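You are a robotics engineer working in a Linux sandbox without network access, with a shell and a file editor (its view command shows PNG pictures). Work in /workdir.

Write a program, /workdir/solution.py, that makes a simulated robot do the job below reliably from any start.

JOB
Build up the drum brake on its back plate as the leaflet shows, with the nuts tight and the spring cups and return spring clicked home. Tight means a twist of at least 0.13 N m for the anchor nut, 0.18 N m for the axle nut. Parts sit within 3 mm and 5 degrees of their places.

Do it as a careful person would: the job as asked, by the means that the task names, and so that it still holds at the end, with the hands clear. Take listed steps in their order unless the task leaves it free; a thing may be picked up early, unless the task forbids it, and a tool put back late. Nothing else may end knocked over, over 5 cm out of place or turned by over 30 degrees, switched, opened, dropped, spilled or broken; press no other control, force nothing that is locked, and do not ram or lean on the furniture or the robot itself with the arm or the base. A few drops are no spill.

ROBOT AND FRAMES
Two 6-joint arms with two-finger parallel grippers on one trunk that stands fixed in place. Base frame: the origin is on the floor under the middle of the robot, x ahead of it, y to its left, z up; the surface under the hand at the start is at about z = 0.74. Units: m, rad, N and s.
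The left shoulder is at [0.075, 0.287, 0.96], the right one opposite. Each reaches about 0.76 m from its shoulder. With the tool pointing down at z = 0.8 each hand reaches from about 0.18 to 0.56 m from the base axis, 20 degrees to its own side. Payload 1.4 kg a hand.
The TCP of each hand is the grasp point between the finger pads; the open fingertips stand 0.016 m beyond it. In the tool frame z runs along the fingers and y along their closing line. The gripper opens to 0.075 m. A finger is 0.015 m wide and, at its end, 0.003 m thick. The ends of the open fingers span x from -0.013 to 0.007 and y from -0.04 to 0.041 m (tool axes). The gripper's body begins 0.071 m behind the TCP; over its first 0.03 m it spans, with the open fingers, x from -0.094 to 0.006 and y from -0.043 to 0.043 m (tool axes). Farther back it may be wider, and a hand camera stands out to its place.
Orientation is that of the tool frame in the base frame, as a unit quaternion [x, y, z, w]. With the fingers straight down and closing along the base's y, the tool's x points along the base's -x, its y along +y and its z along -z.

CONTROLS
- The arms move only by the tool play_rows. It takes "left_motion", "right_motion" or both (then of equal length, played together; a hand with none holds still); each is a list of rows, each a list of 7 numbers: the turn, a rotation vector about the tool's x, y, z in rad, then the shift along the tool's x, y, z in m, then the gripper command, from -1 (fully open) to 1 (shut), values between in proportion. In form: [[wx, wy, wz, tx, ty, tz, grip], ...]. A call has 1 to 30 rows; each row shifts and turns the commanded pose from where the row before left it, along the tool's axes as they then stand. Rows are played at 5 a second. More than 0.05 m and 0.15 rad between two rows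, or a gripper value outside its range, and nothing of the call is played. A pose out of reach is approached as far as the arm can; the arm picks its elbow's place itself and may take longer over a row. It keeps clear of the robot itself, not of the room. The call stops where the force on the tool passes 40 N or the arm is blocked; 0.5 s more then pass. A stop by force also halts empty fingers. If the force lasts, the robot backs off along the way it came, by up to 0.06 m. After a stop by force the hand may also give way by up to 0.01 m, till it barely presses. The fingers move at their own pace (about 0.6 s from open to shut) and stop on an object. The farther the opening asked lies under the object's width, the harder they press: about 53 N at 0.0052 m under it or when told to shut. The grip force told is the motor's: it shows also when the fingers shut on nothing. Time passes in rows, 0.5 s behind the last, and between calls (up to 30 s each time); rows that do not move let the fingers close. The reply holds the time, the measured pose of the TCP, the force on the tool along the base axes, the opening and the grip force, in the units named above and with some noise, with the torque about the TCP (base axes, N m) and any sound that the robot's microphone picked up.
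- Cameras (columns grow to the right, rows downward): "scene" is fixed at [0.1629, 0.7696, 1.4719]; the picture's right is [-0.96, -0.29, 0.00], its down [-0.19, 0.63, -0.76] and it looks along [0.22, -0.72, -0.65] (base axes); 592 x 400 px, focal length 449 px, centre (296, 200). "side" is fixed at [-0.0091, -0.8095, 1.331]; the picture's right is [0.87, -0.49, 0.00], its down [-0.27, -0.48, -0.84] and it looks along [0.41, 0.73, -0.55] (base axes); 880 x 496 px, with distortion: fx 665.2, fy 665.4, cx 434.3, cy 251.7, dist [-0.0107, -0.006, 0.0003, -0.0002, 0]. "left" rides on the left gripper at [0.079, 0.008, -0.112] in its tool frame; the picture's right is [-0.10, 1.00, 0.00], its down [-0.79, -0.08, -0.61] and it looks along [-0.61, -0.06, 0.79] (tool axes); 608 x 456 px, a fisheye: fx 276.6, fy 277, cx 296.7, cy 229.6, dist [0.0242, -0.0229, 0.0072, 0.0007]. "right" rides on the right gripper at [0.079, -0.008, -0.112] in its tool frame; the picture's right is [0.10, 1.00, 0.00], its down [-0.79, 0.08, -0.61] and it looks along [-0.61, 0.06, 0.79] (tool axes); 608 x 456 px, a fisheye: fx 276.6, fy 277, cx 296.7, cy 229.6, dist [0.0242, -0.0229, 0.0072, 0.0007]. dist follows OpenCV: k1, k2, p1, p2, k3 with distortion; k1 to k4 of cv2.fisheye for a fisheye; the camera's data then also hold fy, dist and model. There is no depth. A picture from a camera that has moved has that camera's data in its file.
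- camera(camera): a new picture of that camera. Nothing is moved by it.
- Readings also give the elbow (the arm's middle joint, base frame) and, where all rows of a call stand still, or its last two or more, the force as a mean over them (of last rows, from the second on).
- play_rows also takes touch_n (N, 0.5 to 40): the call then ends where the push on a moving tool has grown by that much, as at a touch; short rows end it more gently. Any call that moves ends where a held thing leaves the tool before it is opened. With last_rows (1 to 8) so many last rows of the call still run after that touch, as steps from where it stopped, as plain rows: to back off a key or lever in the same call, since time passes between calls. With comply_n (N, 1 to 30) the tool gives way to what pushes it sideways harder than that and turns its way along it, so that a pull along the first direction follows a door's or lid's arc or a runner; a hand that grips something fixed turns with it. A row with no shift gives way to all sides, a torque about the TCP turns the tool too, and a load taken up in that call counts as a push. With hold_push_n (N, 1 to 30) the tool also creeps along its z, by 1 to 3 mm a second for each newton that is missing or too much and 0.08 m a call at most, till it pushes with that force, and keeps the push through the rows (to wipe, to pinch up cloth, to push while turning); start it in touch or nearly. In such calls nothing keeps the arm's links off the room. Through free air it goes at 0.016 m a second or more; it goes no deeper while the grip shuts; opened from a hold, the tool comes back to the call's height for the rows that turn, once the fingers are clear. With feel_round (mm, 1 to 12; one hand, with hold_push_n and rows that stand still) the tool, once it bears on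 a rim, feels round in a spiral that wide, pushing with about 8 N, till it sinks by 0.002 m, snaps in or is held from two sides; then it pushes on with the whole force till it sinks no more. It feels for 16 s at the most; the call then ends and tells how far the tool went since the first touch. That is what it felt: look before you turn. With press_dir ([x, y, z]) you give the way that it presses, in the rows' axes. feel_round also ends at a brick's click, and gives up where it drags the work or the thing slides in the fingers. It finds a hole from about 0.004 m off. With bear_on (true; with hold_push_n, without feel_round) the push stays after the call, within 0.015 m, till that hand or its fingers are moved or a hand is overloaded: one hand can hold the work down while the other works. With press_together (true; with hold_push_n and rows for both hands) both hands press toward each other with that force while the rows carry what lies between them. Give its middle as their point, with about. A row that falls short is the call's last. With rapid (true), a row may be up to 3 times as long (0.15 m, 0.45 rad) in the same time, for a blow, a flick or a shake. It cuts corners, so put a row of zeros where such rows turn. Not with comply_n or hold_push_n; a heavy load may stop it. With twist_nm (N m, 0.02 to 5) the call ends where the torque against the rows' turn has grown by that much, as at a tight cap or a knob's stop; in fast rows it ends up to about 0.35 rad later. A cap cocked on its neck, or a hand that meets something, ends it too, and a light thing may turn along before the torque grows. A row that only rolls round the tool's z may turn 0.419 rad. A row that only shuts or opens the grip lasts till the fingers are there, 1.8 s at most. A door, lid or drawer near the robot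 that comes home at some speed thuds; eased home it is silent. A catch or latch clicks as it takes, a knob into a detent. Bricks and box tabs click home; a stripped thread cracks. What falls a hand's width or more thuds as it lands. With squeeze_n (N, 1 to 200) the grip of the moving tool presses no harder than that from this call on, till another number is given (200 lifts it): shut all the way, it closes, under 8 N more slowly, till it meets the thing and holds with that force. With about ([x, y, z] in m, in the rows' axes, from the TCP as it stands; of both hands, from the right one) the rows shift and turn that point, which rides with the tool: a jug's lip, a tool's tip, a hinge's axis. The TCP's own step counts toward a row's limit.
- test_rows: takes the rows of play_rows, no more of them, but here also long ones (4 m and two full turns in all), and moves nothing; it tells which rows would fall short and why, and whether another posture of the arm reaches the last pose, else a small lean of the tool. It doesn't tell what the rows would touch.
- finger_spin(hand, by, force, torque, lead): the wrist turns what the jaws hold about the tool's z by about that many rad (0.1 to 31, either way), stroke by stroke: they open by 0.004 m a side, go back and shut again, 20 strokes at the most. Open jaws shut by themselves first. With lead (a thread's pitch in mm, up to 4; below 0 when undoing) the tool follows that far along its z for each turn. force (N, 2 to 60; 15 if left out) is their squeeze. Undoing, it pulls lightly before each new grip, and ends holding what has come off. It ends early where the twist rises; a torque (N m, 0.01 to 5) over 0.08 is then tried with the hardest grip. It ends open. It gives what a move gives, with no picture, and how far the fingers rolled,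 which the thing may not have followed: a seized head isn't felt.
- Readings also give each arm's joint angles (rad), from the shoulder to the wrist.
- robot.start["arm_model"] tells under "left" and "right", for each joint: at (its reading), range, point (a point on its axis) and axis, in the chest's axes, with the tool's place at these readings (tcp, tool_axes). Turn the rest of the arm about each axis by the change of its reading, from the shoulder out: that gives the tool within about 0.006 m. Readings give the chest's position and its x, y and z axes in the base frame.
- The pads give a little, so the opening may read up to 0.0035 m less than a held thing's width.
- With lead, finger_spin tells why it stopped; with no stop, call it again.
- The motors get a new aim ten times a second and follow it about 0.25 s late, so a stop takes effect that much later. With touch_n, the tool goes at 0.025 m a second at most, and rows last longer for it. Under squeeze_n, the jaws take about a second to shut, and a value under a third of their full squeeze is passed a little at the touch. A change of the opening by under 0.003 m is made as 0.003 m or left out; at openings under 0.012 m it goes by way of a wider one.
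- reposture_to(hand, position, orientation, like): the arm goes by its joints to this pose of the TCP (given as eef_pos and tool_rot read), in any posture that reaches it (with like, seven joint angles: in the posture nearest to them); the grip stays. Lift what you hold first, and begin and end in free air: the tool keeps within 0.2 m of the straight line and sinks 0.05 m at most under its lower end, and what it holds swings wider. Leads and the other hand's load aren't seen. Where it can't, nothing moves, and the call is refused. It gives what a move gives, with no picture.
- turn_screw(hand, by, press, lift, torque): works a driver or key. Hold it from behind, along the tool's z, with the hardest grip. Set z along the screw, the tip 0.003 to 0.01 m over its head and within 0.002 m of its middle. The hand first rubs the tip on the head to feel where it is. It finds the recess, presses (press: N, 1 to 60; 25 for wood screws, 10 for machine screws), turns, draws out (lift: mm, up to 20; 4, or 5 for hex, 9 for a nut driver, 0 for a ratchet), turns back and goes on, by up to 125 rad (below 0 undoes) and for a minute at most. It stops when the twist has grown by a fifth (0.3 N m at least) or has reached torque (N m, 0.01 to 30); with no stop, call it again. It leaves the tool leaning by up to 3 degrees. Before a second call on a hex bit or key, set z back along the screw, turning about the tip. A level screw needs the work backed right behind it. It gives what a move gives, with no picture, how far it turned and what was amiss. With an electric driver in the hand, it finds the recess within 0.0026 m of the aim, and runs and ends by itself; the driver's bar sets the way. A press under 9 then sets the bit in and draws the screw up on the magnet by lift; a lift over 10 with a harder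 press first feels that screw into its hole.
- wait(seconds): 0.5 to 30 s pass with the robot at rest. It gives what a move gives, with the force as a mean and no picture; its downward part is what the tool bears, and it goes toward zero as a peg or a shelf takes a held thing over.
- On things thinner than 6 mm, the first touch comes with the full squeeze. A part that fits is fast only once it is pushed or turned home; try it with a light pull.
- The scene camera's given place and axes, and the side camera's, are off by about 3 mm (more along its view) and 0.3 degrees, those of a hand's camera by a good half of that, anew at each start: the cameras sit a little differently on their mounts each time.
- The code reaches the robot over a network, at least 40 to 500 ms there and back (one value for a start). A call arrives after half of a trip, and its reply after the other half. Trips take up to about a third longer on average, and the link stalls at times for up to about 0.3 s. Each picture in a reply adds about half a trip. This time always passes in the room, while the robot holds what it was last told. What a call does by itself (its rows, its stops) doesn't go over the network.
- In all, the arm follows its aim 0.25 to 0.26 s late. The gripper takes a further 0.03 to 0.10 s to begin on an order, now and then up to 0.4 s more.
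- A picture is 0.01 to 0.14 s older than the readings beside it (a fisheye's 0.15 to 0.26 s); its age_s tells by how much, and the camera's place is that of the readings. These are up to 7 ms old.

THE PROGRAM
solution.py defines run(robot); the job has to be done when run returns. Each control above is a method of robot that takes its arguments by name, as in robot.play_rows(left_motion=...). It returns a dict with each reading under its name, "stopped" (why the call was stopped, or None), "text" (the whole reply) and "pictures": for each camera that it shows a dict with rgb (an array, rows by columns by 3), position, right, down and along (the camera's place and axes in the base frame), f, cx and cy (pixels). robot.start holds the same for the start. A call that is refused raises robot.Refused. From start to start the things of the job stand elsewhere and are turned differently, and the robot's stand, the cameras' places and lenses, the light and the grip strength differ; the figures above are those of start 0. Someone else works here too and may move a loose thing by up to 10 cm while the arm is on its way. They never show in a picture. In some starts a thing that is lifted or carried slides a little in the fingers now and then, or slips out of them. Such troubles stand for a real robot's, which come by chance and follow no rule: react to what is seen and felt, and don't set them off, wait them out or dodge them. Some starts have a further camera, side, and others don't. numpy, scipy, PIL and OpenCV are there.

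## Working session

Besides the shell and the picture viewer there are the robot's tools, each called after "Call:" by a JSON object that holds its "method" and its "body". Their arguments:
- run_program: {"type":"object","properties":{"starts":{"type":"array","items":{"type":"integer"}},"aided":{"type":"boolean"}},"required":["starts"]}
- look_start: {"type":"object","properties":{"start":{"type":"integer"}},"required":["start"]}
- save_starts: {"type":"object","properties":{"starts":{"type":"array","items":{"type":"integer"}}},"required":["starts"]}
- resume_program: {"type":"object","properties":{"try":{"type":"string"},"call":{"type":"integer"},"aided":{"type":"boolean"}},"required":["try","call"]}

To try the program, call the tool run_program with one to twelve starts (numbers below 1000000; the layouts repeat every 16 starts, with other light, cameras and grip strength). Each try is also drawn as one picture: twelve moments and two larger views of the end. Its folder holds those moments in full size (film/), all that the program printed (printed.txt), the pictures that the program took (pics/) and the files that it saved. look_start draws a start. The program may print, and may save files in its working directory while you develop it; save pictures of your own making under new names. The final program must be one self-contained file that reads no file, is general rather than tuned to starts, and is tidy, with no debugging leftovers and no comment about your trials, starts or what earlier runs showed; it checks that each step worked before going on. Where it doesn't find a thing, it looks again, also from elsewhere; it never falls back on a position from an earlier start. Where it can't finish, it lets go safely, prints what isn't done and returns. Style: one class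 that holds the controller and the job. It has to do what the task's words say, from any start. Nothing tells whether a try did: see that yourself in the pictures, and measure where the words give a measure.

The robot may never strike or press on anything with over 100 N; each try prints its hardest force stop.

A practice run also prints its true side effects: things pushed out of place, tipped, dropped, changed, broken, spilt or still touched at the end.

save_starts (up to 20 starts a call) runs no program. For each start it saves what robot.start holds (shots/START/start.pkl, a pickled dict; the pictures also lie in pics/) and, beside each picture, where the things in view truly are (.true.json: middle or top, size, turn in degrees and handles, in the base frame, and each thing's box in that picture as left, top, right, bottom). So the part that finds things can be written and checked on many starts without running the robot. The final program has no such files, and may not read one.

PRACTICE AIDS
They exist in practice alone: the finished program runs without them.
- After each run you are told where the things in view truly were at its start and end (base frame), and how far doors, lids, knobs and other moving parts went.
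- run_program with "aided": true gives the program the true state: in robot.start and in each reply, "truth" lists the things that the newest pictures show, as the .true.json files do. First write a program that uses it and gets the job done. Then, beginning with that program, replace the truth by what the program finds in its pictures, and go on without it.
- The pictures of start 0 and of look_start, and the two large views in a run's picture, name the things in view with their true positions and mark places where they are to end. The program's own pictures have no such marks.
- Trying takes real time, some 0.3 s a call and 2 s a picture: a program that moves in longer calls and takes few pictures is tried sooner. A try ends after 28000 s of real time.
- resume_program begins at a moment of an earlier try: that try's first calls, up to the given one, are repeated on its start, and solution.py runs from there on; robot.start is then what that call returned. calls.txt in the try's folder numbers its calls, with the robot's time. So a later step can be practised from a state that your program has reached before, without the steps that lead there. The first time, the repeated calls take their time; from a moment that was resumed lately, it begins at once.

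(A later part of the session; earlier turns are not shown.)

```bash
cd /workdir; cat src/30_arm.py src/40_calib.py
```

```text
    # ------------------------------------------------------------------ the arms

    @staticmethod
    def spin(axis, angles):
        """Rotation matrices about one coordinate axis."""
        i, j = (axis + 1) % 3, (axis + 2) % 3
        turn = np.zeros(np.shape(angles) + (3, 3))
        turn[..., axis, axis] = 1
        turn[..., i, i] = turn[..., j, j] = np.cos(angles)
        turn[..., j, i] = np.sin(angles)
        turn[..., i, j] = -np.sin(angles)
        return turn

    @staticmethod
    def frames(positions, turns):
        poses = np.zeros(np.broadcast_shapes(np.shape(positions)[:-1], turns.shape[:-2]) + (4, 4))
        poses[..., :3, :3], poses[..., :3, 3], poses[..., 3, 3] = turns, positions, 1
        return poses

    def tool_turn(self, heading, tilt):
        """The tool's axes with the fingers leaning from straight down toward a heading, and closing level."""
        return self.spin(2, heading) @ self.spin(1, -np.asarray(tilt)) @ DOWN

    def chain(self, hand, joints):
        """The tool's pose, the elbow and the two wrist points for joint angles."""
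        q = np.moveaxis(joints, -1, 0)
        yaw = self.spin(2, hand.side * q[0])
        forearm = yaw @ self.spin(1, q[1] + q[2] - np.pi / 2)
        wrist = yaw @ self.spin(1, q[1] + q[2] + q[3] - np.pi)
        elbow = hand.shoulder + yaw @ [0.02, 0, 0] + yaw @ self.spin(1, q[1]) @ [0, 0, 0.264]
        pitch_point = elbow + forearm @ [0.245, 0, 0.06]
        roll_point = pitch_point + wrist @ [0, 0, -0.074]
        turn = wrist @ self.spin(0, hand.side * (np.pi / 2 - q[4])) @ self.spin(2, -hand.side * q[5]) @ DOWN
        return self.frames(roll_point + turn @ WRIST_TO_TCP, turn), elbow, pitch_point, roll_point

    def forward(self, hand, joints):
        return self.chain(hand, joints)[0]

    def solve(self, hand, poses):
        """Joint angles for tool poses; a pose out of reach gives a stretched arm, which is past a limit."""
        wrist = poses[..., :3, 3] - poses[..., :3, :3] @ WRIST_TO_TCP - hand.shoulder
        yaw = np.arctan2(wrist[..., 1], wrist[..., 0])
        rest = self.spin(2, -yaw) @ poses[..., :3, :3] @ DOWN
        pitch = np.arctan2(rest[..., 0, 2], rest[..., 2, 2])
        lean = -np.arcsin(np.clip(rest[..., 1, 2], -1, 1))
        roll = np.arctan2(rest[..., 1, 0], rest[..., 1, 1])
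        out = np.hypot(wrist[..., 0], wrist[..., 1]) - 0.02 + 0.074 * np.sin(pitch)
        up = wrist[..., 2] + 0.074 * np.cos(pitch)
        upper, fore = 0.264, np.hypot(0.245, 0.06)
        bend = np.arccos(np.clip((out ** 2 + up ** 2 - upper ** 2 - fore ** 2) / (2 * upper * fore), -1, 1))
        lift = np.arctan2(out, up) - np.arctan2(fore * np.sin(bend), upper + fore * np.cos(bend))
        elbow = bend + np.arctan2(0.06, 0.245)
        return np.stack([hand.side * yaw, lift, elbow, pitch - lift - elbow + np.pi, np.pi / 2 - hand.side * lean,
                         -hand.side * roll], -1)

    @staticmethod
    def slack(joints):
        """How far, in rad, joint angles stay inside their limits."""
        return np.minimum(joints - JOINT_LOW, JOINT_HIGH - joints).min(-1)

    @staticmethod
    def joint_error(model, joints, lag=0.0):
        """True minus read joint angles: offset, a share that grows with the angle, and backlash."""
        return model[:6] + model[6:12] * (joints - JOINT_MIDDLE) + model[12:18] * lag

    def true_joints(self, hand):
        return hand.joints + self.joint_error(hand.model, hand.joints, hand.lag) + hand.local

    def tool_pose(self, hand):
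        return self.forward(hand, self.true_joints(hand))

    def aim_for(self, hand, joints):
        """The readings at which the arm truly has these joint angles."""
        return joints - self.joint_error(hand.model, joints - hand.model[:6]) - hand.local

    def make_hand(self, name):
        mount = self.frame(CAMERA_MOUNT[name][:3], CAMERA_MOUNT[name][3:])
        return Record(name=name, side=SIDE[name], shoulder=np.array([0.06, -0.3 * SIDE[name], 0.96]), given_mount=mount,
                      mount=mount, model=np.zeros(18), local=np.zeros(6), joints=None, command=None, lag=np.zeros(6),
                      opening=FULL_OPENING, width=FULL_OPENING, held=None, grip=None)

    def take_reply(self, reply, lost=()):
        """Keeps the readings of a reply; the hands in lost no longer know their commanded pose."""
        self.reply = reply
        for hand in self.hands:
            pose = self.frame(reply[hand.name + "_eef_pos"], Rotation.from_quat(reply[hand.name + "_tool_rot"]).as_matrix())
            hand.joints, hand.width = self.solve(hand, pose), reply[hand.name + "_grip_width"]
            if hand.command is None or any(hand is other for other in lost):
                hand.command = hand.joints
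            hand.lag = np.clip((hand.command - hand.joints) / PLAY, -1, 1)

    def play(self, *tracks, **options):
        """Plays (hand, commanded joint angles per row) tracks together; tells whether they ran to their end."""
        count = max(len(path) for _, path in tracks)
        for first in range(0, count, 30):
            motions = {}
            for hand, path in tracks:
                path = np.array([hand.command] + [path[min(i, len(path) - 1)] for i in range(first, min(first + 30, count))])
                poses = self.forward(hand, path)
                steps = [self.twist(self.inverse(a) @ b) for a, b in zip(poses, poses[1:])]
                grip = 1 - 2 * hand.opening / FULL_OPENING
                motions[hand.name + "_motion"] = [np.r_[step[3:], step[:3], grip].round(7).tolist() for step in steps]
                hand.command = path[-1]
            reply = self.robot.play_rows(**motions, **options)
            self.take_reply(reply, [hand for hand, _ in tracks] if reply["stopped"] else ())
            if reply["stopped"]:
                self.note("stopped", reply["stopped"])  #dev
                return False
        return True

    def spaced(self, hand, corners, pace=1.0):
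        """Rows along straight joint moves through the corners, at a share of the top pace."""
        dense = np.vstack([corners[:1]] + [np.linspace(a, b, 21)[1:] for a, b in zip(corners, corners[1:])])
        poses = self.forward(hand, dense)
        shifts = np.linalg.norm(np.diff(poses[:, :3, 3], axis=0), axis=1) / 0.042
        turns = np.linalg.norm(np.diff(poses[:, :3, :3], axis=0), axis=(1, 2)) / np.sqrt(2) / 0.125
        bends = np.abs(np.diff(dense, axis=0)).max(1) / 0.16
        way = np.r_[0, np.cumsum(np.maximum.reduce([shifts, turns, bends]) / pace + 1e-9)]
        marks = np.linspace(0, way[-1], int(np.ceil(way[-1])) + 1)[1:]
        return np.stack([np.interp(marks, way, column) for column in dense.T], 1)

    @staticmethod
    def shaken(rows, first, last):
        """The rows with a dither on top, whose size (in dead bands) goes from first to last, and a plain row to end."""
        beats = np.arange(len(rows)) // 2
        size = np.linspace(first, last, beats[-1] + 1)[beats] * (-1.0) ** beats
        return np.vstack([rows + size[:, None] * DITHER, rows[-1:]])

    def settle(self, hand, pose, lead=None, size=1.35, beats=7):
        """Goes to a pose in free air and shakes the friction out of the joints."""
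        goal = self.aim_for(hand, self.solve(hand, pose))
        lead = self.spaced(hand, [hand.command, goal], 0.5) if lead is None else lead
        if self.play((hand, np.vstack([lead, self.shaken(np.tile(goal, (2 * beats, 1)), size, 0.5)]))):
            self.note("settle", hand.name, (hand.joints - goal) / DEG, (self.tool_pose(hand) - pose)[:3, 3] / MM)  #dev
            hand.command = goal + 0.7 * (hand.joints - goal)
            hand.lag = (hand.command - hand.joints) / PLAY

    def set_opening(self, hand, opening, **options):
        hand.opening = float(np.clip(opening, 0, FULL_OPENING))
        self.play((hand, [hand.command]), **options)

    def finger_balls(self, opening):
        """Balls (x, y, z, radius) in the tool frame that fill the fingers."""
        balls = []
        for z in (14.5, 11.5, 8, 4, -1, -7, -14, -23, -34, -46, -57):
            low, high, thick = (np.interp(-z, -FINGER[:, 0], FINGER[:, k]) for k in (1, 2, 3))
            for x in np.linspace(low + thick / 2, high - thick / 2, int((high - low) / (thick * 0.7 + 1)) + 1):
                balls += [(x, side * (opening / MM + thick) / 2, z, thick / 2) for side in (1, -1)]
        return np.array(balls) * MM

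    def look(self, hand):
        """A picture from a hand's camera, with the pose that the arm's model gives it and the gripper masked out."""
        view = self.make_view(self.robot.camera(camera=hand.name)["pictures"][hand.name])
        view.hand, view.joints, view.lag, view.width = hand, hand.joints, hand.lag, hand.width
        view.pose = self.tool_pose(hand) @ hand.mount
        view.lit = view.free.copy()
        self.mask_gripper(view)
        self.keep(view)  #dev
        return view

    def mask_gripper(self, view):
        back = self.inverse(view.hand.mount)
        corners = np.array([[(x, y, z) for x in (low, high) for y in (-0.5, thick)] for z, low, high, thick in FINGER]) * MM
        pieces = [(corners[k:k + 2].reshape(-1, 3) + [0, view.width / 2, 0]) * [1, side, 1]
                  for k in range(len(FINGER) - 1) for side in (1, -1)]
        grid = np.meshgrid(np.linspace(-0.095, 0.012, 5), np.linspace(-0.05, 0.05, 7), (-0.06, -0.2))
        mask = np.zeros_like(view.lit)
        for piece in (*pieces, np.stack(grid, -1).reshape(-1, 3)):
            pixels = self.lens_project(view.lens, self.carry(back, piece))
            cv2.fillPoly(mask, [cv2.convexHull(np.round(pixels).astype(np.int32))], 1)
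        view.free, view.fields = view.lit & (1 - cv2.dilate(mask, np.ones((5, 5)))), None

    # ------------------------------------------------------------------ calibration

    def calibrate_mount(self, hand, views):
        """Finds where the camera sits from the outlines of the open fingers."""
        lines = [(np.array(line) + [0, FULL_OPENING / 2 / MM, 0]) * [1, side, 1] for line in FINGER_LINES for side in (1, -1)]
        fingers = Record(shape=self.rods(*[(0, line) for line in lines]), pose=np.eye(4))
        bare = [Record(rgb=view.rgb, lens=view.lens, pose=hand.given_mount, free=view.lit, fields=None) for view in views]
        found = self.fit([fingers], bare, np.eye(4), np.r_[np.full(3, 2 * MM), np.zeros(3)], (5, 3, 2, 1.2, 1))
        self.note("mount", hand.name, found.state[:3] / MM, found.score)  #dev
        if found.score > 0.2:
            hand.mount = self.inverse(found.move) @ hand.given_mount

    def search_plane(self, view, shape, pose, offsets, span):
        """Moves a shape over a level plane, by each offset and then a span of pixels; gives the best fit."""
        trials = []
        for offset in offsets:
            body = Record(shape=shape, pose=self.frame((*offset[:2], 0)) @ pose @ self.frame(turn=(0, 0, offset[2])))
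            edges = self.visible_edges(view, [body])
            if len(edges.points) > 20:
                score, shift = self.best_shifts(view, edges, span)[0]
                axes = self.frame(body.pose[:3, 3])
                body.pose[:2, 3] += np.linalg.lstsq(self.edge_slopes(view, edges, axes)[:, :2], edges.normals @ shift)[0]
                trials.append((score, body))
        fits = []
        for _, body in sorted(trials, key=lambda trial: -trial[0])[:4]:
            found = self.fit([body], [view], self.frame(body.pose[:3, 3]), np.array([0.01, 0.01, 0.001, 0, 0, 0.02]), (4, 3, 2, 1.2))
            fits.append((found.score * found.amount, found.move @ body.pose))
        return max(fits, key=lambda entry: entry[0], default=(0, pose))

    def find_plate(self):
        """Places the back plate roughly from the fixed camera."""
        view = self.make_view(self.robot.camera(camera="scene")["pictures"]["scene"])
        offsets = [(x, y, 0) for x in np.arange(0.3, 0.76, 0.05) for y in np.arange(-0.25, 0.26, 0.05)]
        score, self.plate.pose = self.search_plane(view, self.plate.shape, self.frame((0, 0, TABLE_GUESS + PLATE_HEIGHT)), offsets, 16)
        self.plate.pose[:3, :3] = np.eye(3)
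        self.plate_guess = self.plate.pose[:3, 3].copy()
        self.note("plate", score, self.plate_guess)  #dev

    def sight_plate(self, view, span=0, others=(), boards=()):
        """Fits a view's pose to the plate and what is mounted on it; a good fit is kept for the arm's model."""
        bodies = [self.plate, *self.mounted, *boards]
        edges = self.visible_edges(view, bodies, others)
        if edges.weights.sum() < 120:
            return None
        pose, starts = view.pose, [np.zeros(6)]
        if span:
            peaks = []
            for roll in np.arange(-(span // 15), span // 15 + 1) * 2.5 * DEG:
                view.pose = pose @ self.frame(turn=(0, 0, -roll))
                for score, shift in self.best_shifts(view, self.visible_edges(view, bodies, others), span, 3):
                    peaks.append((score, np.r_[0, 0, 0, -shift[1] / view.lens.fy, shift[0] / view.lens.fx, roll]))
            view.pose, starts = pose, [start for _, start in sorted(peaks, key=lambda peak: -peak[0])[:1 + span // 8]]
        spread = np.repeat([2 * MM + span * 0.15 * MM, (0.4 + span * 0.08) * DEG], 3)
        reaches = (6, 4, 3, 2, 1.2, 0.8) if span else (2.5, 1.5, 1, 0.8)
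        found = max((self.fit(bodies, [view], pose, spread, reaches, others, start) for start in starts), key=lambda fit: fit.score)
        self.note("sight", view.hand.name, found.score, found.amount, found.state[:3] / MM, found.state[3:] / DEG)  #dev
        if found.score < 0.2:
            return None
        scatter = np.linalg.inv(found.information + np.eye(6)) + np.diag(np.repeat([0.4 * MM, 0.08 * DEG], 3) ** 2)
        return Record(hand=view.hand, joints=view.joints, lag=view.lag, information=found.information, score=found.score,
                      camera=self.inverse(self.plate.pose) @ self.inverse(found.move) @ pose,
                      whiten=np.linalg.cholesky(np.linalg.inv(scatter)).T)

    def calibrate_arms(self, sightings, free_plate):
        """Fits both arms' joint errors, and if asked the plate's place, to sightings of the plate."""
        arm_mean = np.r_[np.zeros(6), 0, 0.8, -0.5, 0, 0, 0, np.full(6, -0.17)] * DEG
        arm_spread = np.r_[np.full(6, 3.0), 0.2, 0.5, 0.5, 0.4, 0.4, 0.2, np.full(6, 0.08)] * DEG
        now = np.r_[self.plate.pose[:3, 3], self.twist(self.plate.pose)[5]]
        mean = np.r_[arm_mean, arm_mean, np.r_[self.plate_guess, 0] if free_plate else now]
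        spread = np.r_[arm_spread, arm_spread, np.array([0.008, 0.008, 0.002, 0.05]) * (1 if free_plate else 1e-4)]

        def misfits(scaled):
            values = mean + scaled * spread
            plate, rows = self.frame(values[36:39], (0, 0, values[39])), []
            for hand, model in zip(self.hands, values[:36].reshape(2, 18)):
                own = [sighting for sighting in sightings if sighting.hand is hand]
                if own:
                    joints, lag = np.array([s.joints for s in own]), np.array([s.lag for s in own])
                    cameras = self.forward(hand, joints + self.joint_error(model, joints, lag)) @ hand.mount
                    gaps = np.linalg.inv(plate @ np.array([s.camera for s in own])) @ cameras
                    gaps = np.c_[gaps[:, :3, 3], Rotation.from_matrix(gaps[:, :3, :3]).as_rotvec()]
                    rows.append(np.einsum("nij,nj->ni", np.array([s.whiten for s in own]), gaps))
            return np.vstack(rows).ravel()

        scaled = (np.r_[self.hands[0].model, self.hands[1].model, now] - mean) / spread
        for _ in range(3):
            misfit = misfits(scaled)
            slopes = np.array([misfits(scaled + step) - misfit for step in np.eye(len(scaled)) * 1e-4]).T / 1e-4
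            weights = np.ones(len(misfit))
            for _ in range(6):
                step = -np.linalg.solve(slopes.T @ (slopes * weights[:, None]) + np.eye(len(scaled)),
                                        slopes.T @ (weights * misfit) + scaled)
                weights = np.repeat(1 / (1 + ((misfit + slopes @ step).reshape(-1, 6) ** 2).sum(1) / 20), 6)
            scaled = scaled + step
        values = mean + scaled * spread
        self.hands[0].model, self.hands[1].model = values[:36].reshape(2, 18)
        self.plate.pose = self.frame(values[36:39], (0, 0, values[39]))
        self.note("calibrated", len(sightings), np.median(20 / weights - 20), values[36:], values[:6] / DEG, values[18:24] / DEG)  #dev

    def repose(self, view):
        """Gives an earlier view the pose that the arm's present model gives it."""
        hand = view.hand
        view.pose = self.forward(hand, view.joints + self.joint_error(hand.model, view.joints, view.lag)) @ hand.mount

    def calibrate(self, views):
        """Calibrates both arms from views, the one with most of the plate in it first."""
        for view in views:
            self.repose(view)
        views = sorted(views, key=lambda view: -self.visible_edges(view, [self.plate]).weights.sum())
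        for spans in ((60, 30, 20, 12), (8,)):
            sightings = []
            for view in views:
                self.repose(view)
                known = sum(sighting.hand is view.hand for sighting in sightings)
                sighting = self.sight_plate(view, spans[min(known, len(spans) - 1)])
                view.fields = None
                if sighting:
                    sightings.append(sighting)
                    if len(spans) > 1:
                        self.calibrate_arms(sightings, True)
            if sightings:
                self.calibrate_arms(sightings, True)
        self.sightings = sightings
        for view in views:
            self.repose(view)
```

```bash
cd /workdir; cat src/50_move.py src/60_find.py
```

```text
    # ------------------------------------------------------------------ moving clear of things

    def table_height(self):
        return self.plate.pose[2, 3] - PLATE_HEIGHT

    def obstacles(self, *but):
        fixed = [Record(shape=self.shapes[kind], pose=self.plate.pose) for kind in ("stand", "leaflet")]
        return [body for body in (self.plate, *fixed, *self.boards, *self.mounted, *self.loose)
                if not any(body is other for other in but)]

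    def arm_balls(self, hand, joints, opening, load=None):
        """Balls that fill a hand, its forearm and what it holds: centres per posture, radii, and which are fingers."""
        fingers = self.finger_balls(opening)
        body = [(x, y, -0.082, 0.017) for x in np.linspace(-0.081, -0.007, 5) for y in (-0.033, -0.011, 0.011, 0.033)]
        body += [(-0.044, 0, z, 0.034) for z in (-0.11, -0.14, -0.17)]
        body += [(x, 0, -0.121, 0.008) for x in np.linspace(-0.005, 0.065, 6)]
        body += [(0.085, -0.008 * hand.side, -0.119, 0.02)]
        balls = np.vstack([fingers, body] + ([] if load is None else [load]))
        pose, elbow, pitch_point, roll_point = self.chain(hand, joints)
        centres = balls[:, :3] @ np.swapaxes(pose[..., :3, :3], -1, -2) + pose[..., None, :3, 3]
        outward = pitch_point - hand.shoulder
        across = np.cross(UP, outward) / np.linalg.norm(outward[..., :2], axis=-1, keepdims=True)
        motor = roll_point + np.cross(across, roll_point - pitch_point)
        links = np.stack([motor, pitch_point] + [elbow + (pitch_point - elbow) * share for share in (0, 0.25, 0.5, 0.75)], -2)
        radii = np.r_[balls[:, 3], 0.045, np.full(5, 0.055)]
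        return np.concatenate([centres, links], -2), radii, np.arange(len(radii)) < len(fingers)

    def gaps(self, hand, joints, opening, bodies, load=None, limit=0.03):
        """Per posture and ball, the room left to the table, the bodies, the trunk and the other arm."""
        centres, radii, fingers = self.arm_balls(hand, joints, opening, load)
        room = np.empty(centres.shape[:-1])
        for group, largest in ((radii <= 0.02, 0.02), (radii > 0.02, 0.055)):
            room[..., group] = self.distance(bodies, centres[..., group, :], limit + largest)
        room = np.minimum(room, centres[..., 2] - self.table_height())
        room = np.minimum(room, np.hypot(np.maximum(centres[..., 0] - 0.07, 0), np.maximum(np.abs(centres[..., 1]) - 0.12, 0)))
        other = self.other(hand)
        theirs, their_radii, _ = self.arm_balls(other, self.true_joints(other), other.opening)
        large = their_radii > 0.006
        if np.linalg.norm(centres[..., -6:, None, :] - theirs[-6:], axis=-1).min() < 0.45:
            for centre, radius in zip(theirs[large], their_radii[large]):
                room = np.minimum(room, np.linalg.norm(centres - centre, axis=-1) - radius - 0.02)
        return np.minimum(room - radii, limit), fingers

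    def other(self, hand):
        return self.hands[hand is self.hands[0]]

    def load_balls(self, hand):
        """Small balls along the outlines of what the hand holds, in the tool frame."""
        if hand.held is None:
            return None
        balls = hand.held.shape.balls
        balls = balls[::max(1, len(balls) // 90)]
        return np.c_[self.carry(hand.grip, balls[:, :3]), balls[:, 3]]

    def raised(self, hand, pose, rise):
        """Joint angles along a way up from a pose that draws back toward the shoulder where reach runs out."""
        back = (hand.shoulder - pose[:3, 3]) * [1, 1, 0]
        steps = np.arange(0, 0.2, 0.004)[:, None] * back / np.linalg.norm(back)
        way = []
        for height in np.linspace(0, rise, int(rise / 0.02) + 2):
            joints = self.solve(hand, self.frames(pose[:3, 3] + UP * height + steps, pose[:3, :3]))
            way.append(joints[np.argmax(np.minimum(self.slack(joints), 0.1)) if height else 0])
        return np.array(way)

    def route(self, hand, pose):
        """Rows of true joint angles to a pose: up, across and down, as low as leaves room."""
        start, bodies, load = self.tool_pose(hand), self.obstacles(), self.load_balls(hand)
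        best = None
        for level in (0, *np.arange(0.84, 1.05, 0.03)):
            up, down = (self.raised(hand, end, max(level - end[2, 3], 0)) for end in (start, pose))
            across = np.linspace(up[-1], down[-1], 25)
            room = self.gaps(hand, np.vstack([up, across, down[::-1]]), hand.opening, bodies, load)[0].min(1)
            ends = np.r_[room[:len(up)] - min(room[0] - 0.003, 0.012), room[-len(down):] - min(room[-1] - 0.003, 0.012)]
            travelled = np.linalg.norm(np.diff(self.forward(hand, across)[:, :3], axis=0) * [0.1, 0.1, 0.1, 1], axis=(1, 2)).sum()
            merit = min(room[len(up):-len(down)].min() - min(0.025, 0.004 + 0.3 * travelled), ends.min())
            if best is None or merit > best[0] + 0.001:
                best = merit, up, down
            if merit >= 0:
                break
        merit, up, down = best
        self.note("route", hand.name, merit / MM, level)  #dev
        legs = [(up, 0.45), (np.array([up[-1], down[-1]]), 1.0), (down[::-1], 0.45)]
        rows = [self.spaced(hand, corners, pace) for corners, pace in legs if np.abs(corners[0] - corners[-1]).max() > 1e-4]
        return np.vstack([*rows, down[:1]])

    def led(self, hand, rows):
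        """Commands for rows of true joint angles, each joint led by its dead band in the way that it moves."""
        aims = self.aim_for(hand, rows)
        speed = np.diff(np.vstack([hand.joints, aims]), axis=0)
        lead, leads = np.clip((hand.command - hand.joints) / PLAY, -1, 1), []
        for step in speed:
            lead = np.clip(lead + step / (0.3 * DEG), -0.9, 0.9)
            leads.append(lead * PLAY)
        return self.within_row_limits(hand, aims + leads)

    def within_row_limits(self, hand, rows):
        """The rows, with more put between those that lie too far apart."""
        rows = np.vstack([hand.command, rows])
        poses = self.forward(hand, rows)
        shifts = np.linalg.norm(np.diff(poses[:, :3, 3], axis=0), axis=1) / 0.048
        turns = np.linalg.norm(np.diff(poses[:, :3, :3], axis=0), axis=(1, 2)) / np.sqrt(2) / 0.143
        counts = np.maximum(shifts, turns).astype(int) + 1
        return np.vstack([np.linspace(a, b, count + 1)[1:] for a, b, count in zip(rows, rows[1:], counts)])

    def travel(self, hand, pose, exact=True):
        """Goes to a pose by a free way; exactly, or within a few millimetres."""
        hand.local = np.zeros(6)
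        rows = self.led(hand, self.route(hand, pose))
        if exact:
            self.settle(hand, pose, rows)
        else:
            self.play((hand, np.vstack([rows, rows[-1:], rows[-1:]])))

    def stance(self, hand, x, out, z, heading, tilt):
        """A tool pose given for either hand alike: out and heading count toward the hand's own side."""
        return self.frame((x, -hand.side * out, z), self.tool_turn(-hand.side * heading * DEG, tilt * DEG))

    def move_both(self, poses):
        """Moves both hands at once, high over the table."""
        tracks = []
        for hand, pose in zip(self.hands, poses):
            hand.local = np.zeros(6)
            rows = self.led(hand, self.spaced(hand, np.array([self.true_joints(hand), self.solve(hand, pose)])))
            tracks.append((hand, np.vstack([rows] + [rows[-1:]] * 3)))
        self.play(*tracks)

    def park(self, hand):
        pose = self.stance(hand, *PARKED)
        if np.linalg.norm(self.tool_pose(hand)[:3, 3] - pose[:3, 3]) > 0.04:
            self.travel(hand, pose, exact=False)

    def survey(self):
        """Pictures of the whole table from both hands, which keep apart by going round in opposite senses."""
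        views = []
        for number, stances in enumerate(zip(SURVEY, SURVEY[::-1])):
            for hand in self.hands:
                hand.opening = FULL_OPENING if number < 3 else 0.0
            self.move_both([self.stance(hand, *stance) for hand, stance in zip(self.hands, stances)])
            views += [self.look(hand) for hand in self.hands]
        return views

    def get_bearings(self):
        """Finds the plate and calibrates the cameras and arms; gives the views of the table."""
        self.move_both([self.stance(hand, *PARKED) for hand in self.hands])
        self.find_plate()
        views = self.survey()
        for hand in self.hands:
            self.calibrate_mount(hand, [view for view in views if view.hand is hand and view.width > FULL_OPENING - MM])
        for view in views:
            self.mask_gripper(view)
        self.calibrate(views)
        self.move_both([self.stance(hand, *PARKED) for hand in self.hands])
        for hand in self.hands:
            views += self.circle_plate(hand)
            self.park(hand)
        self.calibrate_arms(self.sightings, True)
        for view in views:
            self.repose(view)
        return views

    def circle_plate(self, hand):
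        """Close views of the plate from several sides."""
        centre, views = self.plate.pose[:3, 3], []
        bearing = np.arctan2(*(centre - hand.shoulder)[1::-1])
        for turn, tilt in ((-50, 20), (0, 40), (0, 5), (50, 20)):
            heading = bearing + turn * DEG
            backs = np.arange(0.0, 0.2, 0.01)[:, None] * [np.cos(bearing), np.sin(bearing), 0]
            poses = self.frames(centre + UP * 0.135 - backs, self.tool_turn(heading, tilt * DEG))
            reachable = np.flatnonzero(self.slack(self.solve(hand, poses)) > 0.12)
            if len(reachable):
                self.travel(hand, poses[reachable[0]])
                views.append(self.look(hand))
                sighting = self.sight_plate(views[-1], 10)
                views[-1].fields = None
                self.sightings += [sighting] if sighting else []
        return views

    # ------------------------------------------------------------------ finding the parts

    def body(self, kind, pose):
        return Record(kind=kind, shape=self.shapes[kind], pose=pose, score=0.0)

    def middle(self, body):
        return self.carry(body.pose, body.shape.centre)

    def lowest(self, body):
        return (self.carry(body.pose, body.shape.balls[:, :3])[:, 2] - body.shape.balls[:, 3]).min()

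    def laid(self, kind, turn, spot, floor):
        """A part with that turn and its middle over a spot, standing on a level floor."""
        body = self.body(kind, self.frame(turn=turn))
        body.pose[:3, 3] = np.r_[spot[:2] - self.middle(body)[:2], floor - self.lowest(body)]
        return body

    def rest_turns(self, kind, step, tilts=None):
        """The turns in which a part may lie, a step of yaw (degrees) apart."""
        traits, turns = KINDS[kind], []
        for tilt in tilts or traits.rests:
            span = (180 if traits.reversible and tilt == 90 else 360) if tilt % 180 else 360 / (traits.order or 360)
            turns += [self.spin(2, yaw * DEG) @ self.spin(1, tilt * DEG) for yaw in np.arange(0, span - 0.1, step)]
        return turns

    def clearest(self, views, body, count):
        """The views that show most of a body, and largest."""
        points, others = self.carry(body.pose, body.shape.balls[::len(body.shape.balls) // 16, :3]), self.obstacles(body)
        ranked = []
        for view in views:
            sight = view.pose[:3, 3] - self.middle(body)
            if np.linalg.norm(sight) < 0.55:
                seen = self.sample(view.free, self.project(view, points), cv2.INTER_NEAREST) > 0
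                seen[seen] = ~self.hidden(others, points[seen] + UP * 2 * MM, view.pose[:3, 3]) if seen.any() else []
                if seen.mean() > 0.4:
                    ranked.append((seen.mean() ** 2 * sight[2] / np.linalg.norm(sight) ** 3, view))
        return [view for _, view in sorted(ranked, key=lambda entry: -entry[0])[:count]]

    def refine(self, body, views, shift, rise, tilt, yaw, reaches, others=()):
        """Fits a body's pose to views, within the given spreads."""
        found = self.fit([body], views, self.frame(self.middle(body)), np.array([shift, shift, rise, tilt, tilt, yaw]), reaches, others)
        body.pose, body.score, body.amount = found.move @ body.pose, found.score, found.amount
        return body

    def edge_maps(self, views):
        """The edges of the views laid on level planes, 10 mm apart, as maps of edge direction."""
        x0, x1, y0, y1 = WORK_AREA
        size = round((x1 - x0) / MAP_CELL), round((y1 - y0) / MAP_CELL)
        maps, cover = np.zeros((7, *size, 2), np.float32), np.full(size, 0.2, np.float32)
        coarse = np.stack(np.meshgrid(np.linspace(x0, x1, 70), np.linspace(y0, y1, 130), [self.table_height()], indexing="ij"), -1)[:, :, 0]
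        for view in views:
            eye, field = view.pose[:3, 3], self.edge_fields(view).direction
            view.fields = None
            rows, columns = np.nonzero(np.hypot(field[..., 0], field[..., 1]) > 0.3)
            strength = field[rows, columns, 0] + 1j * field[rows, columns, 1]
            pixels, normal = np.c_[columns, rows].astype(float), np.angle(strength) / 2
            rays, next_rays = (self.sight_lines(view, at) for at in (pixels, pixels + np.c_[np.sin(normal), -np.cos(normal)]))
            steep = rays[:, 2] < -0.5
            slopes, next_slopes = (ray[steep, :2] / -ray[steep, 2:] for ray in (rays, next_rays))
            step = (next_slopes - slopes) @ [1, 1j]
            votes = np.abs(strength[steep]) * step ** 2 / np.abs(step) * rays[steep, 2] ** 4
            for level, layer in enumerate(maps):
                drop = eye[2] - self.table_height() - level * 10 * MM
                cells = np.round((eye[:2] + slopes * drop - [x0, y0]) / MAP_CELL).astype(int)
                inside = np.all((cells >= 0) & (cells < size), axis=1)
                np.add.at(layer, tuple(cells[inside].T), np.c_[votes.real, votes.imag][inside] * drop / MAP_CELL)
            cosine = (eye - coarse)[..., 2] / np.linalg.norm(eye - coarse, axis=-1)
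            seen = self.sample(view.free, self.project(view, coarse), cv2.INTER_NEAREST) * (cosine > 0.5) * cosine ** 4
            cover += cv2.resize(seen, size[::-1])
        return [np.clip(cv2.GaussianBlur(layer, (0, 0), 1.3) / cover[..., None], -0.5, 0.5) for layer in maps]

    def sweep(self, maps, bodies, count, allowed=None):
        """Slides each of the bodies over the edge maps; gives those that match best, moved to their places."""
        x0, _, y0, _ = WORK_AREA
        best, which = np.full(maps[0].shape[:2], -1.0, np.float32), np.zeros(maps[0].shape[:2], int)
        for number, body in enumerate(bodies):
            middle = self.middle(body)
            points, directions, _ = self.contour(body, middle + UP * 50)
            shown = ~self.hidden([body], points, middle + UP * 50) & (np.abs(directions[:, 2]) < 0.5)
            votes = (directions[:, :2] @ [1, 1j]) ** 2 / shown.sum()
            cells = np.round((points - middle)[:, :2] / MAP_CELL).astype(int)
            levels = np.clip(np.round((points[:, 2] - self.table_height()) / (10 * MM)), 0, 6).astype(int)
            half, total = np.abs(cells).max(0), 0
            for level in np.flatnonzero(np.bincount(levels[shown]) > 0.15 * shown.sum()):
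                kernel, chosen = np.zeros((*(2 * half + 1), 2), np.float32), shown & (levels == level)
                np.add.at(kernel, tuple((cells[chosen] + half).T), np.c_[votes.real, votes.imag][chosen])
                total = total + cv2.matchTemplate(np.pad(maps[level], [half[[0, 0]], half[[1, 1]], (0, 0)]), kernel, cv2.TM_CCORR)
            which[total > best] = number
            best = np.maximum(best, total)
        peaks = np.argwhere(best >= cv2.dilate(best, np.ones((9, 9))))
        peaks = [peak for peak in peaks[np.argsort(-best[tuple(peaks.T)])] if allowed is None or allowed(peak * MAP_CELL + [x0, y0])]
        found = []
        for peak in peaks[:count]:
            body = bodies[which[tuple(peak)]]
            found.append(self.body(body.kind, self.frame((*(peak * MAP_CELL + [x0, y0] - self.middle(body)[:2]), 0)) @ body.pose))
        return found

    def find_boards(self, views, maps):
        """Places the two boards, and has the arms' models agree with them."""
        self.boards = []
        for side, kind in zip(SIDES, ("left board", "right board")):
            trials = [self.laid(kind, (0, 0, yaw * DEG), np.zeros(2), self.table_height()) for yaw in np.arange(-12, 12.1, 1.5)]
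            trials = self.sweep(maps, trials, 3, lambda spot: 0.2 < side * (spot[1] - self.plate.pose[1, 3]) < 0.4)
            for trial in trials:
                self.refine(trial, self.clearest(views, trial, 5), 5 * MM, 0.01 * MM, 0, 0.02, (4, 3, 2, 1.2))
            self.boards.append(max(trials, key=lambda trial: trial.score))
            self.note("board", self.boards[-1].score, self.twist(self.inverse(self.plate.pose) @ self.boards[-1].pose) * 1000)  #dev
            self.forget_fields(views)
        for _ in range(2):
            sightings = [self.sight_plate(view, 4, boards=self.boards) for view in views]
            self.sightings = [sighting for sighting in sightings if sighting]
            self.forget_fields(views)
            self.calibrate_arms(self.sightings, False)
            for view in views:
                self.repose(view)
            for board in self.boards:
                self.refine(board, self.clearest(views, board, 7), 5 * MM, 0.01 * MM, 0, 0.02, (2, 1.2))
                self.forget_fields(views)
                self.note("board", board.score, self.twist(self.inverse(self.plate.pose) @ board.pose) * 1000)  #dev
        for view in views:
            sighting = self.sight_plate(view, boards=self.boards)
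            view.pose, view.fields = self.plate.pose @ sighting.camera if sighting else view.pose, None

    @staticmethod
    def forget_fields(views):
        for view in views:
            view.fields = None

    def find_large(self, kind, views, maps):
        """Fits of a large part at the likeliest places for it, best first."""
        floor = self.table_height() + BOARD_HEIGHT * (1.2 if kind == "link" else 0.7)
        trials = [self.laid(kind, turn, np.zeros(2), floor) for turn in self.rest_turns(kind, 5)]
        fits = []
        for body in self.sweep(maps, trials, 5, lambda spot: np.linalg.norm(spot - self.plate.pose[:2, 3]) > 0.1):
            chosen = self.clearest(views, body, 4)
            if chosen:
                for reaches in ((7, 5, 3), (3, 2, 1.2, 0.8)):
                    self.refine(body, chosen, 8 * MM, 10 * MM, 0.08, 0.08, reaches, self.obstacles())
                fits.append(body)
                self.note("large", kind, self.middle(body), body.score)  #dev
            self.forget_fields(views)
        return sorted(fits, key=lambda body: -body.score)

    def find_return_spring(self, views):
        """Fits of the return spring, in each way that it may lie, to the red streaks in the views; best first."""
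        streaks, fits = [], []
        for view in views:
            red, green, blue = np.moveaxis(cv2.GaussianBlur(view.rgb, (0, 0), 0.8) + 4.0, -1, 0)
            mask = ((red > 1.6 * np.maximum(green, blue)) & (red > 50) & (view.free > 0)).astype(np.uint8)
            count, labels, stats, _ = cv2.connectedComponentsWithStats(cv2.morphologyEx(mask, cv2.MORPH_OPEN, np.ones((4, 4))))
            for label in 1 + np.flatnonzero(stats[1:, cv2.CC_STAT_AREA] > 150):
                rays, eye = self.sight_lines(view, np.argwhere(labels == label)[:, ::-1]), view.pose[:3, 3]
                points = eye + rays * (self.table_height() + 0.015 - eye[2]) / np.minimum(rays[:, 2:], -0.1)
                axes = np.linalg.eigh(np.cov(points[:, :2].T))[1].T[::-1]
                low, high = np.percentile(points[:, :2] @ axes.T, (1, 99), axis=0)
                if 0.05 < (high - low)[0] < 0.17 and (high - low)[1] < 0.03 and rays[:, 2].mean() < -0.6:
                    spot = np.r_[(low + high) / 2 @ axes, points[0, 2]]
                    whole = np.exp(-((high - low)[0] / 0.015 - 5.6) ** 2) + 0.3
                    streaks.append((-rays[:, 2].mean() * whole / np.linalg.norm(spot - eye), view, spot, np.arctan2(*axes[0, ::-1])))
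        for _, view, spot, bearing in sorted(streaks, key=lambda streak: -streak[0])[:2]:
            for roll in np.arange(0, 360, 45) * DEG:
                body = self.body("return spring", self.frame(spot, self.spin(2, bearing + np.pi / 2) @ self.spin(1, roll)))
                self.snap(body, view, 0.012)
                self.refine(body, [view], 4 * MM, 8 * MM, 0.1, 0.1, (3, 2, 1.2), self.obstacles())
                chosen = [view] + self.clearest([other for other in views if other is not view], body, 3)
                fits.append(self.triangulate(body, chosen, self.obstacles(), 0.15))
                self.note("large", "spring", self.middle(body), roll / DEG, np.arccos(body.pose[2, 2]) / DEG, body.score)  #dev
            self.forget_fields(views)
        return sorted(fits, key=lambda body: -body.score)

    def snap(self, body, view, span):
        """Shifts a body on its level, within a span, to where it matches a view best; gives how well."""
        edges, middle = self.visible_edges(view, [body]), self.middle(body)
        if edges.weights.sum() < 8:
            return 0.0
        match, shift = self.best_shifts(view, edges, span * view.lens.fx / np.linalg.norm(middle - view.pose[:3, 3]))[0]
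        body.pose[:2, 3] += np.linalg.lstsq(self.edge_slopes(view, edges, self.frame(middle))[:, :2], edges.normals @ shift)[0]
        return match / (edges.weights.sum() + 10)

    def colour_at(self, view, pixels):
        red, green, blue = self.sample(view.rgb, pixels).T + 4.0
        shares = {"red": np.mean(red > 1.65 * np.maximum(green, blue)), "blue": np.mean(blue > 1.45 * red),
                  "brass": np.mean((blue < 0.42 * red) & (green > 0.6 * red)), "grey": 0.2}
        return max(shares, key=shares.get)

    def blobs(self, views, known):
        """Places where something small, and not yet known, stands out from its ground; the plainest first."""
        x0, x1, y0, y1 = WORK_AREA
        grid = np.stack(np.meshgrid(np.arange(x0, x1, MAP_CELL), np.arange(y0, y1, MAP_CELL), [0.0], indexing="ij"), -1)[:, :, 0]
        grid[..., 2] = self.floor_under(grid, [self.plate, *self.boards, *self.mounted]) + 7 * MM
        total, cover = np.zeros(grid.shape[:2]), np.zeros(grid.shape[:2])
        for view in views:
            eye = view.pose[:3, 3]
            cosine = (eye - grid)[..., 2] / np.linalg.norm(eye - grid, axis=-1)
            seen = cosine > 0.62
            pixels = self.project(view, grid[seen])
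            size = int(0.024 * view.lens.fx / (eye[2] - self.table_height())) * 2 + 1
            red, green, blue = np.moveaxis(np.log(cv2.GaussianBlur(view.rgb, (0, 0), 0.8) + 10.0), -1, 0)
            tint, light = (np.clip(image, 0, 255).astype(np.uint8) for image in ((blue - red) * 80 + 160, green * 70 - 150))
            odd = np.maximum(np.abs(tint - cv2.medianBlur(tint, size).astype(np.float32)) - 5,
                             0.6 * (light - cv2.medianBlur(light, size).astype(np.float32)) - 10)
            weight = np.zeros(seen.shape)
            weight[seen] = self.sample(view.free & (1 - self.silhouettes(view, known)), pixels, cv2.INTER_NEAREST)
            weight *= cosine ** 5 / (eye[2] - self.table_height()) ** 2
            total[seen] += weight[seen] * self.sample(np.clip(odd / 20, 0, 1), pixels)
            cover += weight
        odd = cv2.GaussianBlur(total / (cover + 0.5), (0, 0), 2.2)
        odd -= cv2.GaussianBlur(odd, (0, 0), 5) * 0.7
        self.odd = odd  #dev
        peaks = (odd >= cv2.dilate(odd, np.ones((7, 7)))) & (odd > BLOB_FLOOR)
        order = np.argsort(-odd[peaks])
        return list(zip(odd[peaks][order], grid[peaks][order]))

    def floor_under(self, points, bodies):
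        """The height of the table, or of the broad level faces of the bodies, under each point."""
        floor = np.full(points.shape[:-1], self.table_height())
        for body in bodies:
            prism = body.shape.prisms[0] if body.shape.prisms else None
            if prism and prism.radius > 0.06:
                over = self.outline_distance(prism, self.carry(self.inverse(body.pose), points * [1, 1, 0] + UP * body.pose[2, 3])) < 0
                floor[over] = np.maximum(floor[over], body.pose[2, 3] + prism.high)
        return floor

    def silhouettes(self, view, bodies):
        """A mask of the bodies in a view, with a thin margin, but without the broad faces that things may lie on."""
        mask = np.zeros_like(view.free)
        for body in bodies:
            loose = any(body is other for other in self.loose)
            patches = [] if body.shape.prisms else [ball[:3] + ball[3] * np.vstack([np.eye(3), -np.eye(3)]) for ball in body.shape.balls]
            for prism in body.shape.prisms:
                if loose or prism.radius < 0.06:
                    low, high = (np.c_[prism.loops[0], np.full(len(prism.loops[0]), level)] for level in (prism.low, prism.high))
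                    patches += [high, *np.stack([low, high, np.roll(high, 1, 0), np.roll(low, 1, 0)], 1)]
            if patches:
                pixels = self.project(view, self.carry(body.pose, np.vstack(patches))).round().astype(np.int32)
                for patch in np.split(pixels, np.cumsum([len(patch) for patch in patches])[:-1]):
                    cv2.fillPoly(mask, [patch if body.shape.prisms else cv2.convexHull(patch)], 1)
        return cv2.dilate(mask, np.ones((5, 5)))

    def guesses(self, view, spot, kinds, others, tilts=None):
        """For the likeliest kinds and ways of lying, the best fit near a spot in one view."""
        trials, best = [], {}
        for kind in kinds:
            span = max(0.008, 0.4 * (self.shapes[kind].high - self.shapes[kind].low).max())
            for turn in self.rest_turns(kind, 15 if KINDS[kind].order else 22.5, tilts):
                body = self.laid(kind, turn, spot, spot[2] - 8 * MM)
                body.pose[:3, 3] += self.along_sight(view, spot, self.middle(body)[2]) - self.middle(body)
                trials.append((self.snap(body, view, span), (kind, round(turn[2, 2], 1)), body))
        for _, manner, body in sorted(trials, key=lambda trial: -trial[0]):
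            best.setdefault(manner, body)
        return [self.refine(body, [view], 3 * MM, 3 * MM, 0.03, 0.2, (2, 1.2, 0.8), others) for body in list(best.values())[:6]]

    @staticmethod
    def along_sight(view, point, height):
        sight = point - view.pose[:3, 3]
        return point + sight * (height - point[2]) / sight[2]

    def triangulate(self, body, views, others, tilt=0.03):
        """Slides a body along the first view's line of sight to where the other views bear it out."""
        middle = self.middle(body)
        places = np.array([self.along_sight(views[0], middle, middle[2] + rise) for rise in np.arange(-0.016, 0.0161, 0.001)])
        support = np.zeros(len(places))
        for view in views[1:]:
            edges = self.visible_edges(view, [body], others)
            if len(edges.points):
                support += self.edge_support(view, edges, self.project(view, places) - self.project(view, middle), 1.0) @ edges.weights
        if support.max() > 0:
            body.pose = self.frame(places[np.argmax(support)] - middle) @ body.pose
        return self.refine(body, views, 3 * MM, 4 * MM, tilt, 0.1, (2, 1.2, 0.8), others)

    def find_small(self, views, spot, kinds, tilts=None):
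        """Rival fits of small parts near a spot, best first."""
        probe = self.laid("cup", np.eye(3), spot, spot[2] - 7 * MM)
        chosen, known = self.clearest(views, probe, 4), self.obstacles()
        if not chosen:
            return []
        rings = np.vstack([self.arc(radius) for radius in (2.5, 5, 7.5)]) * MM
        colour = self.colour_at(chosen[0], self.project(chosen[0], spot + np.c_[rings, np.zeros(len(rings))]))
        rivals = self.guesses(chosen[0], spot, [kind for kind in kinds if KINDS[kind].colour == colour], known, tilts)
        rivals = [self.triangulate(body, chosen, known) for body in rivals if body.score > 0.12]
        return sorted(rivals, key=lambda body: -body.score)
```

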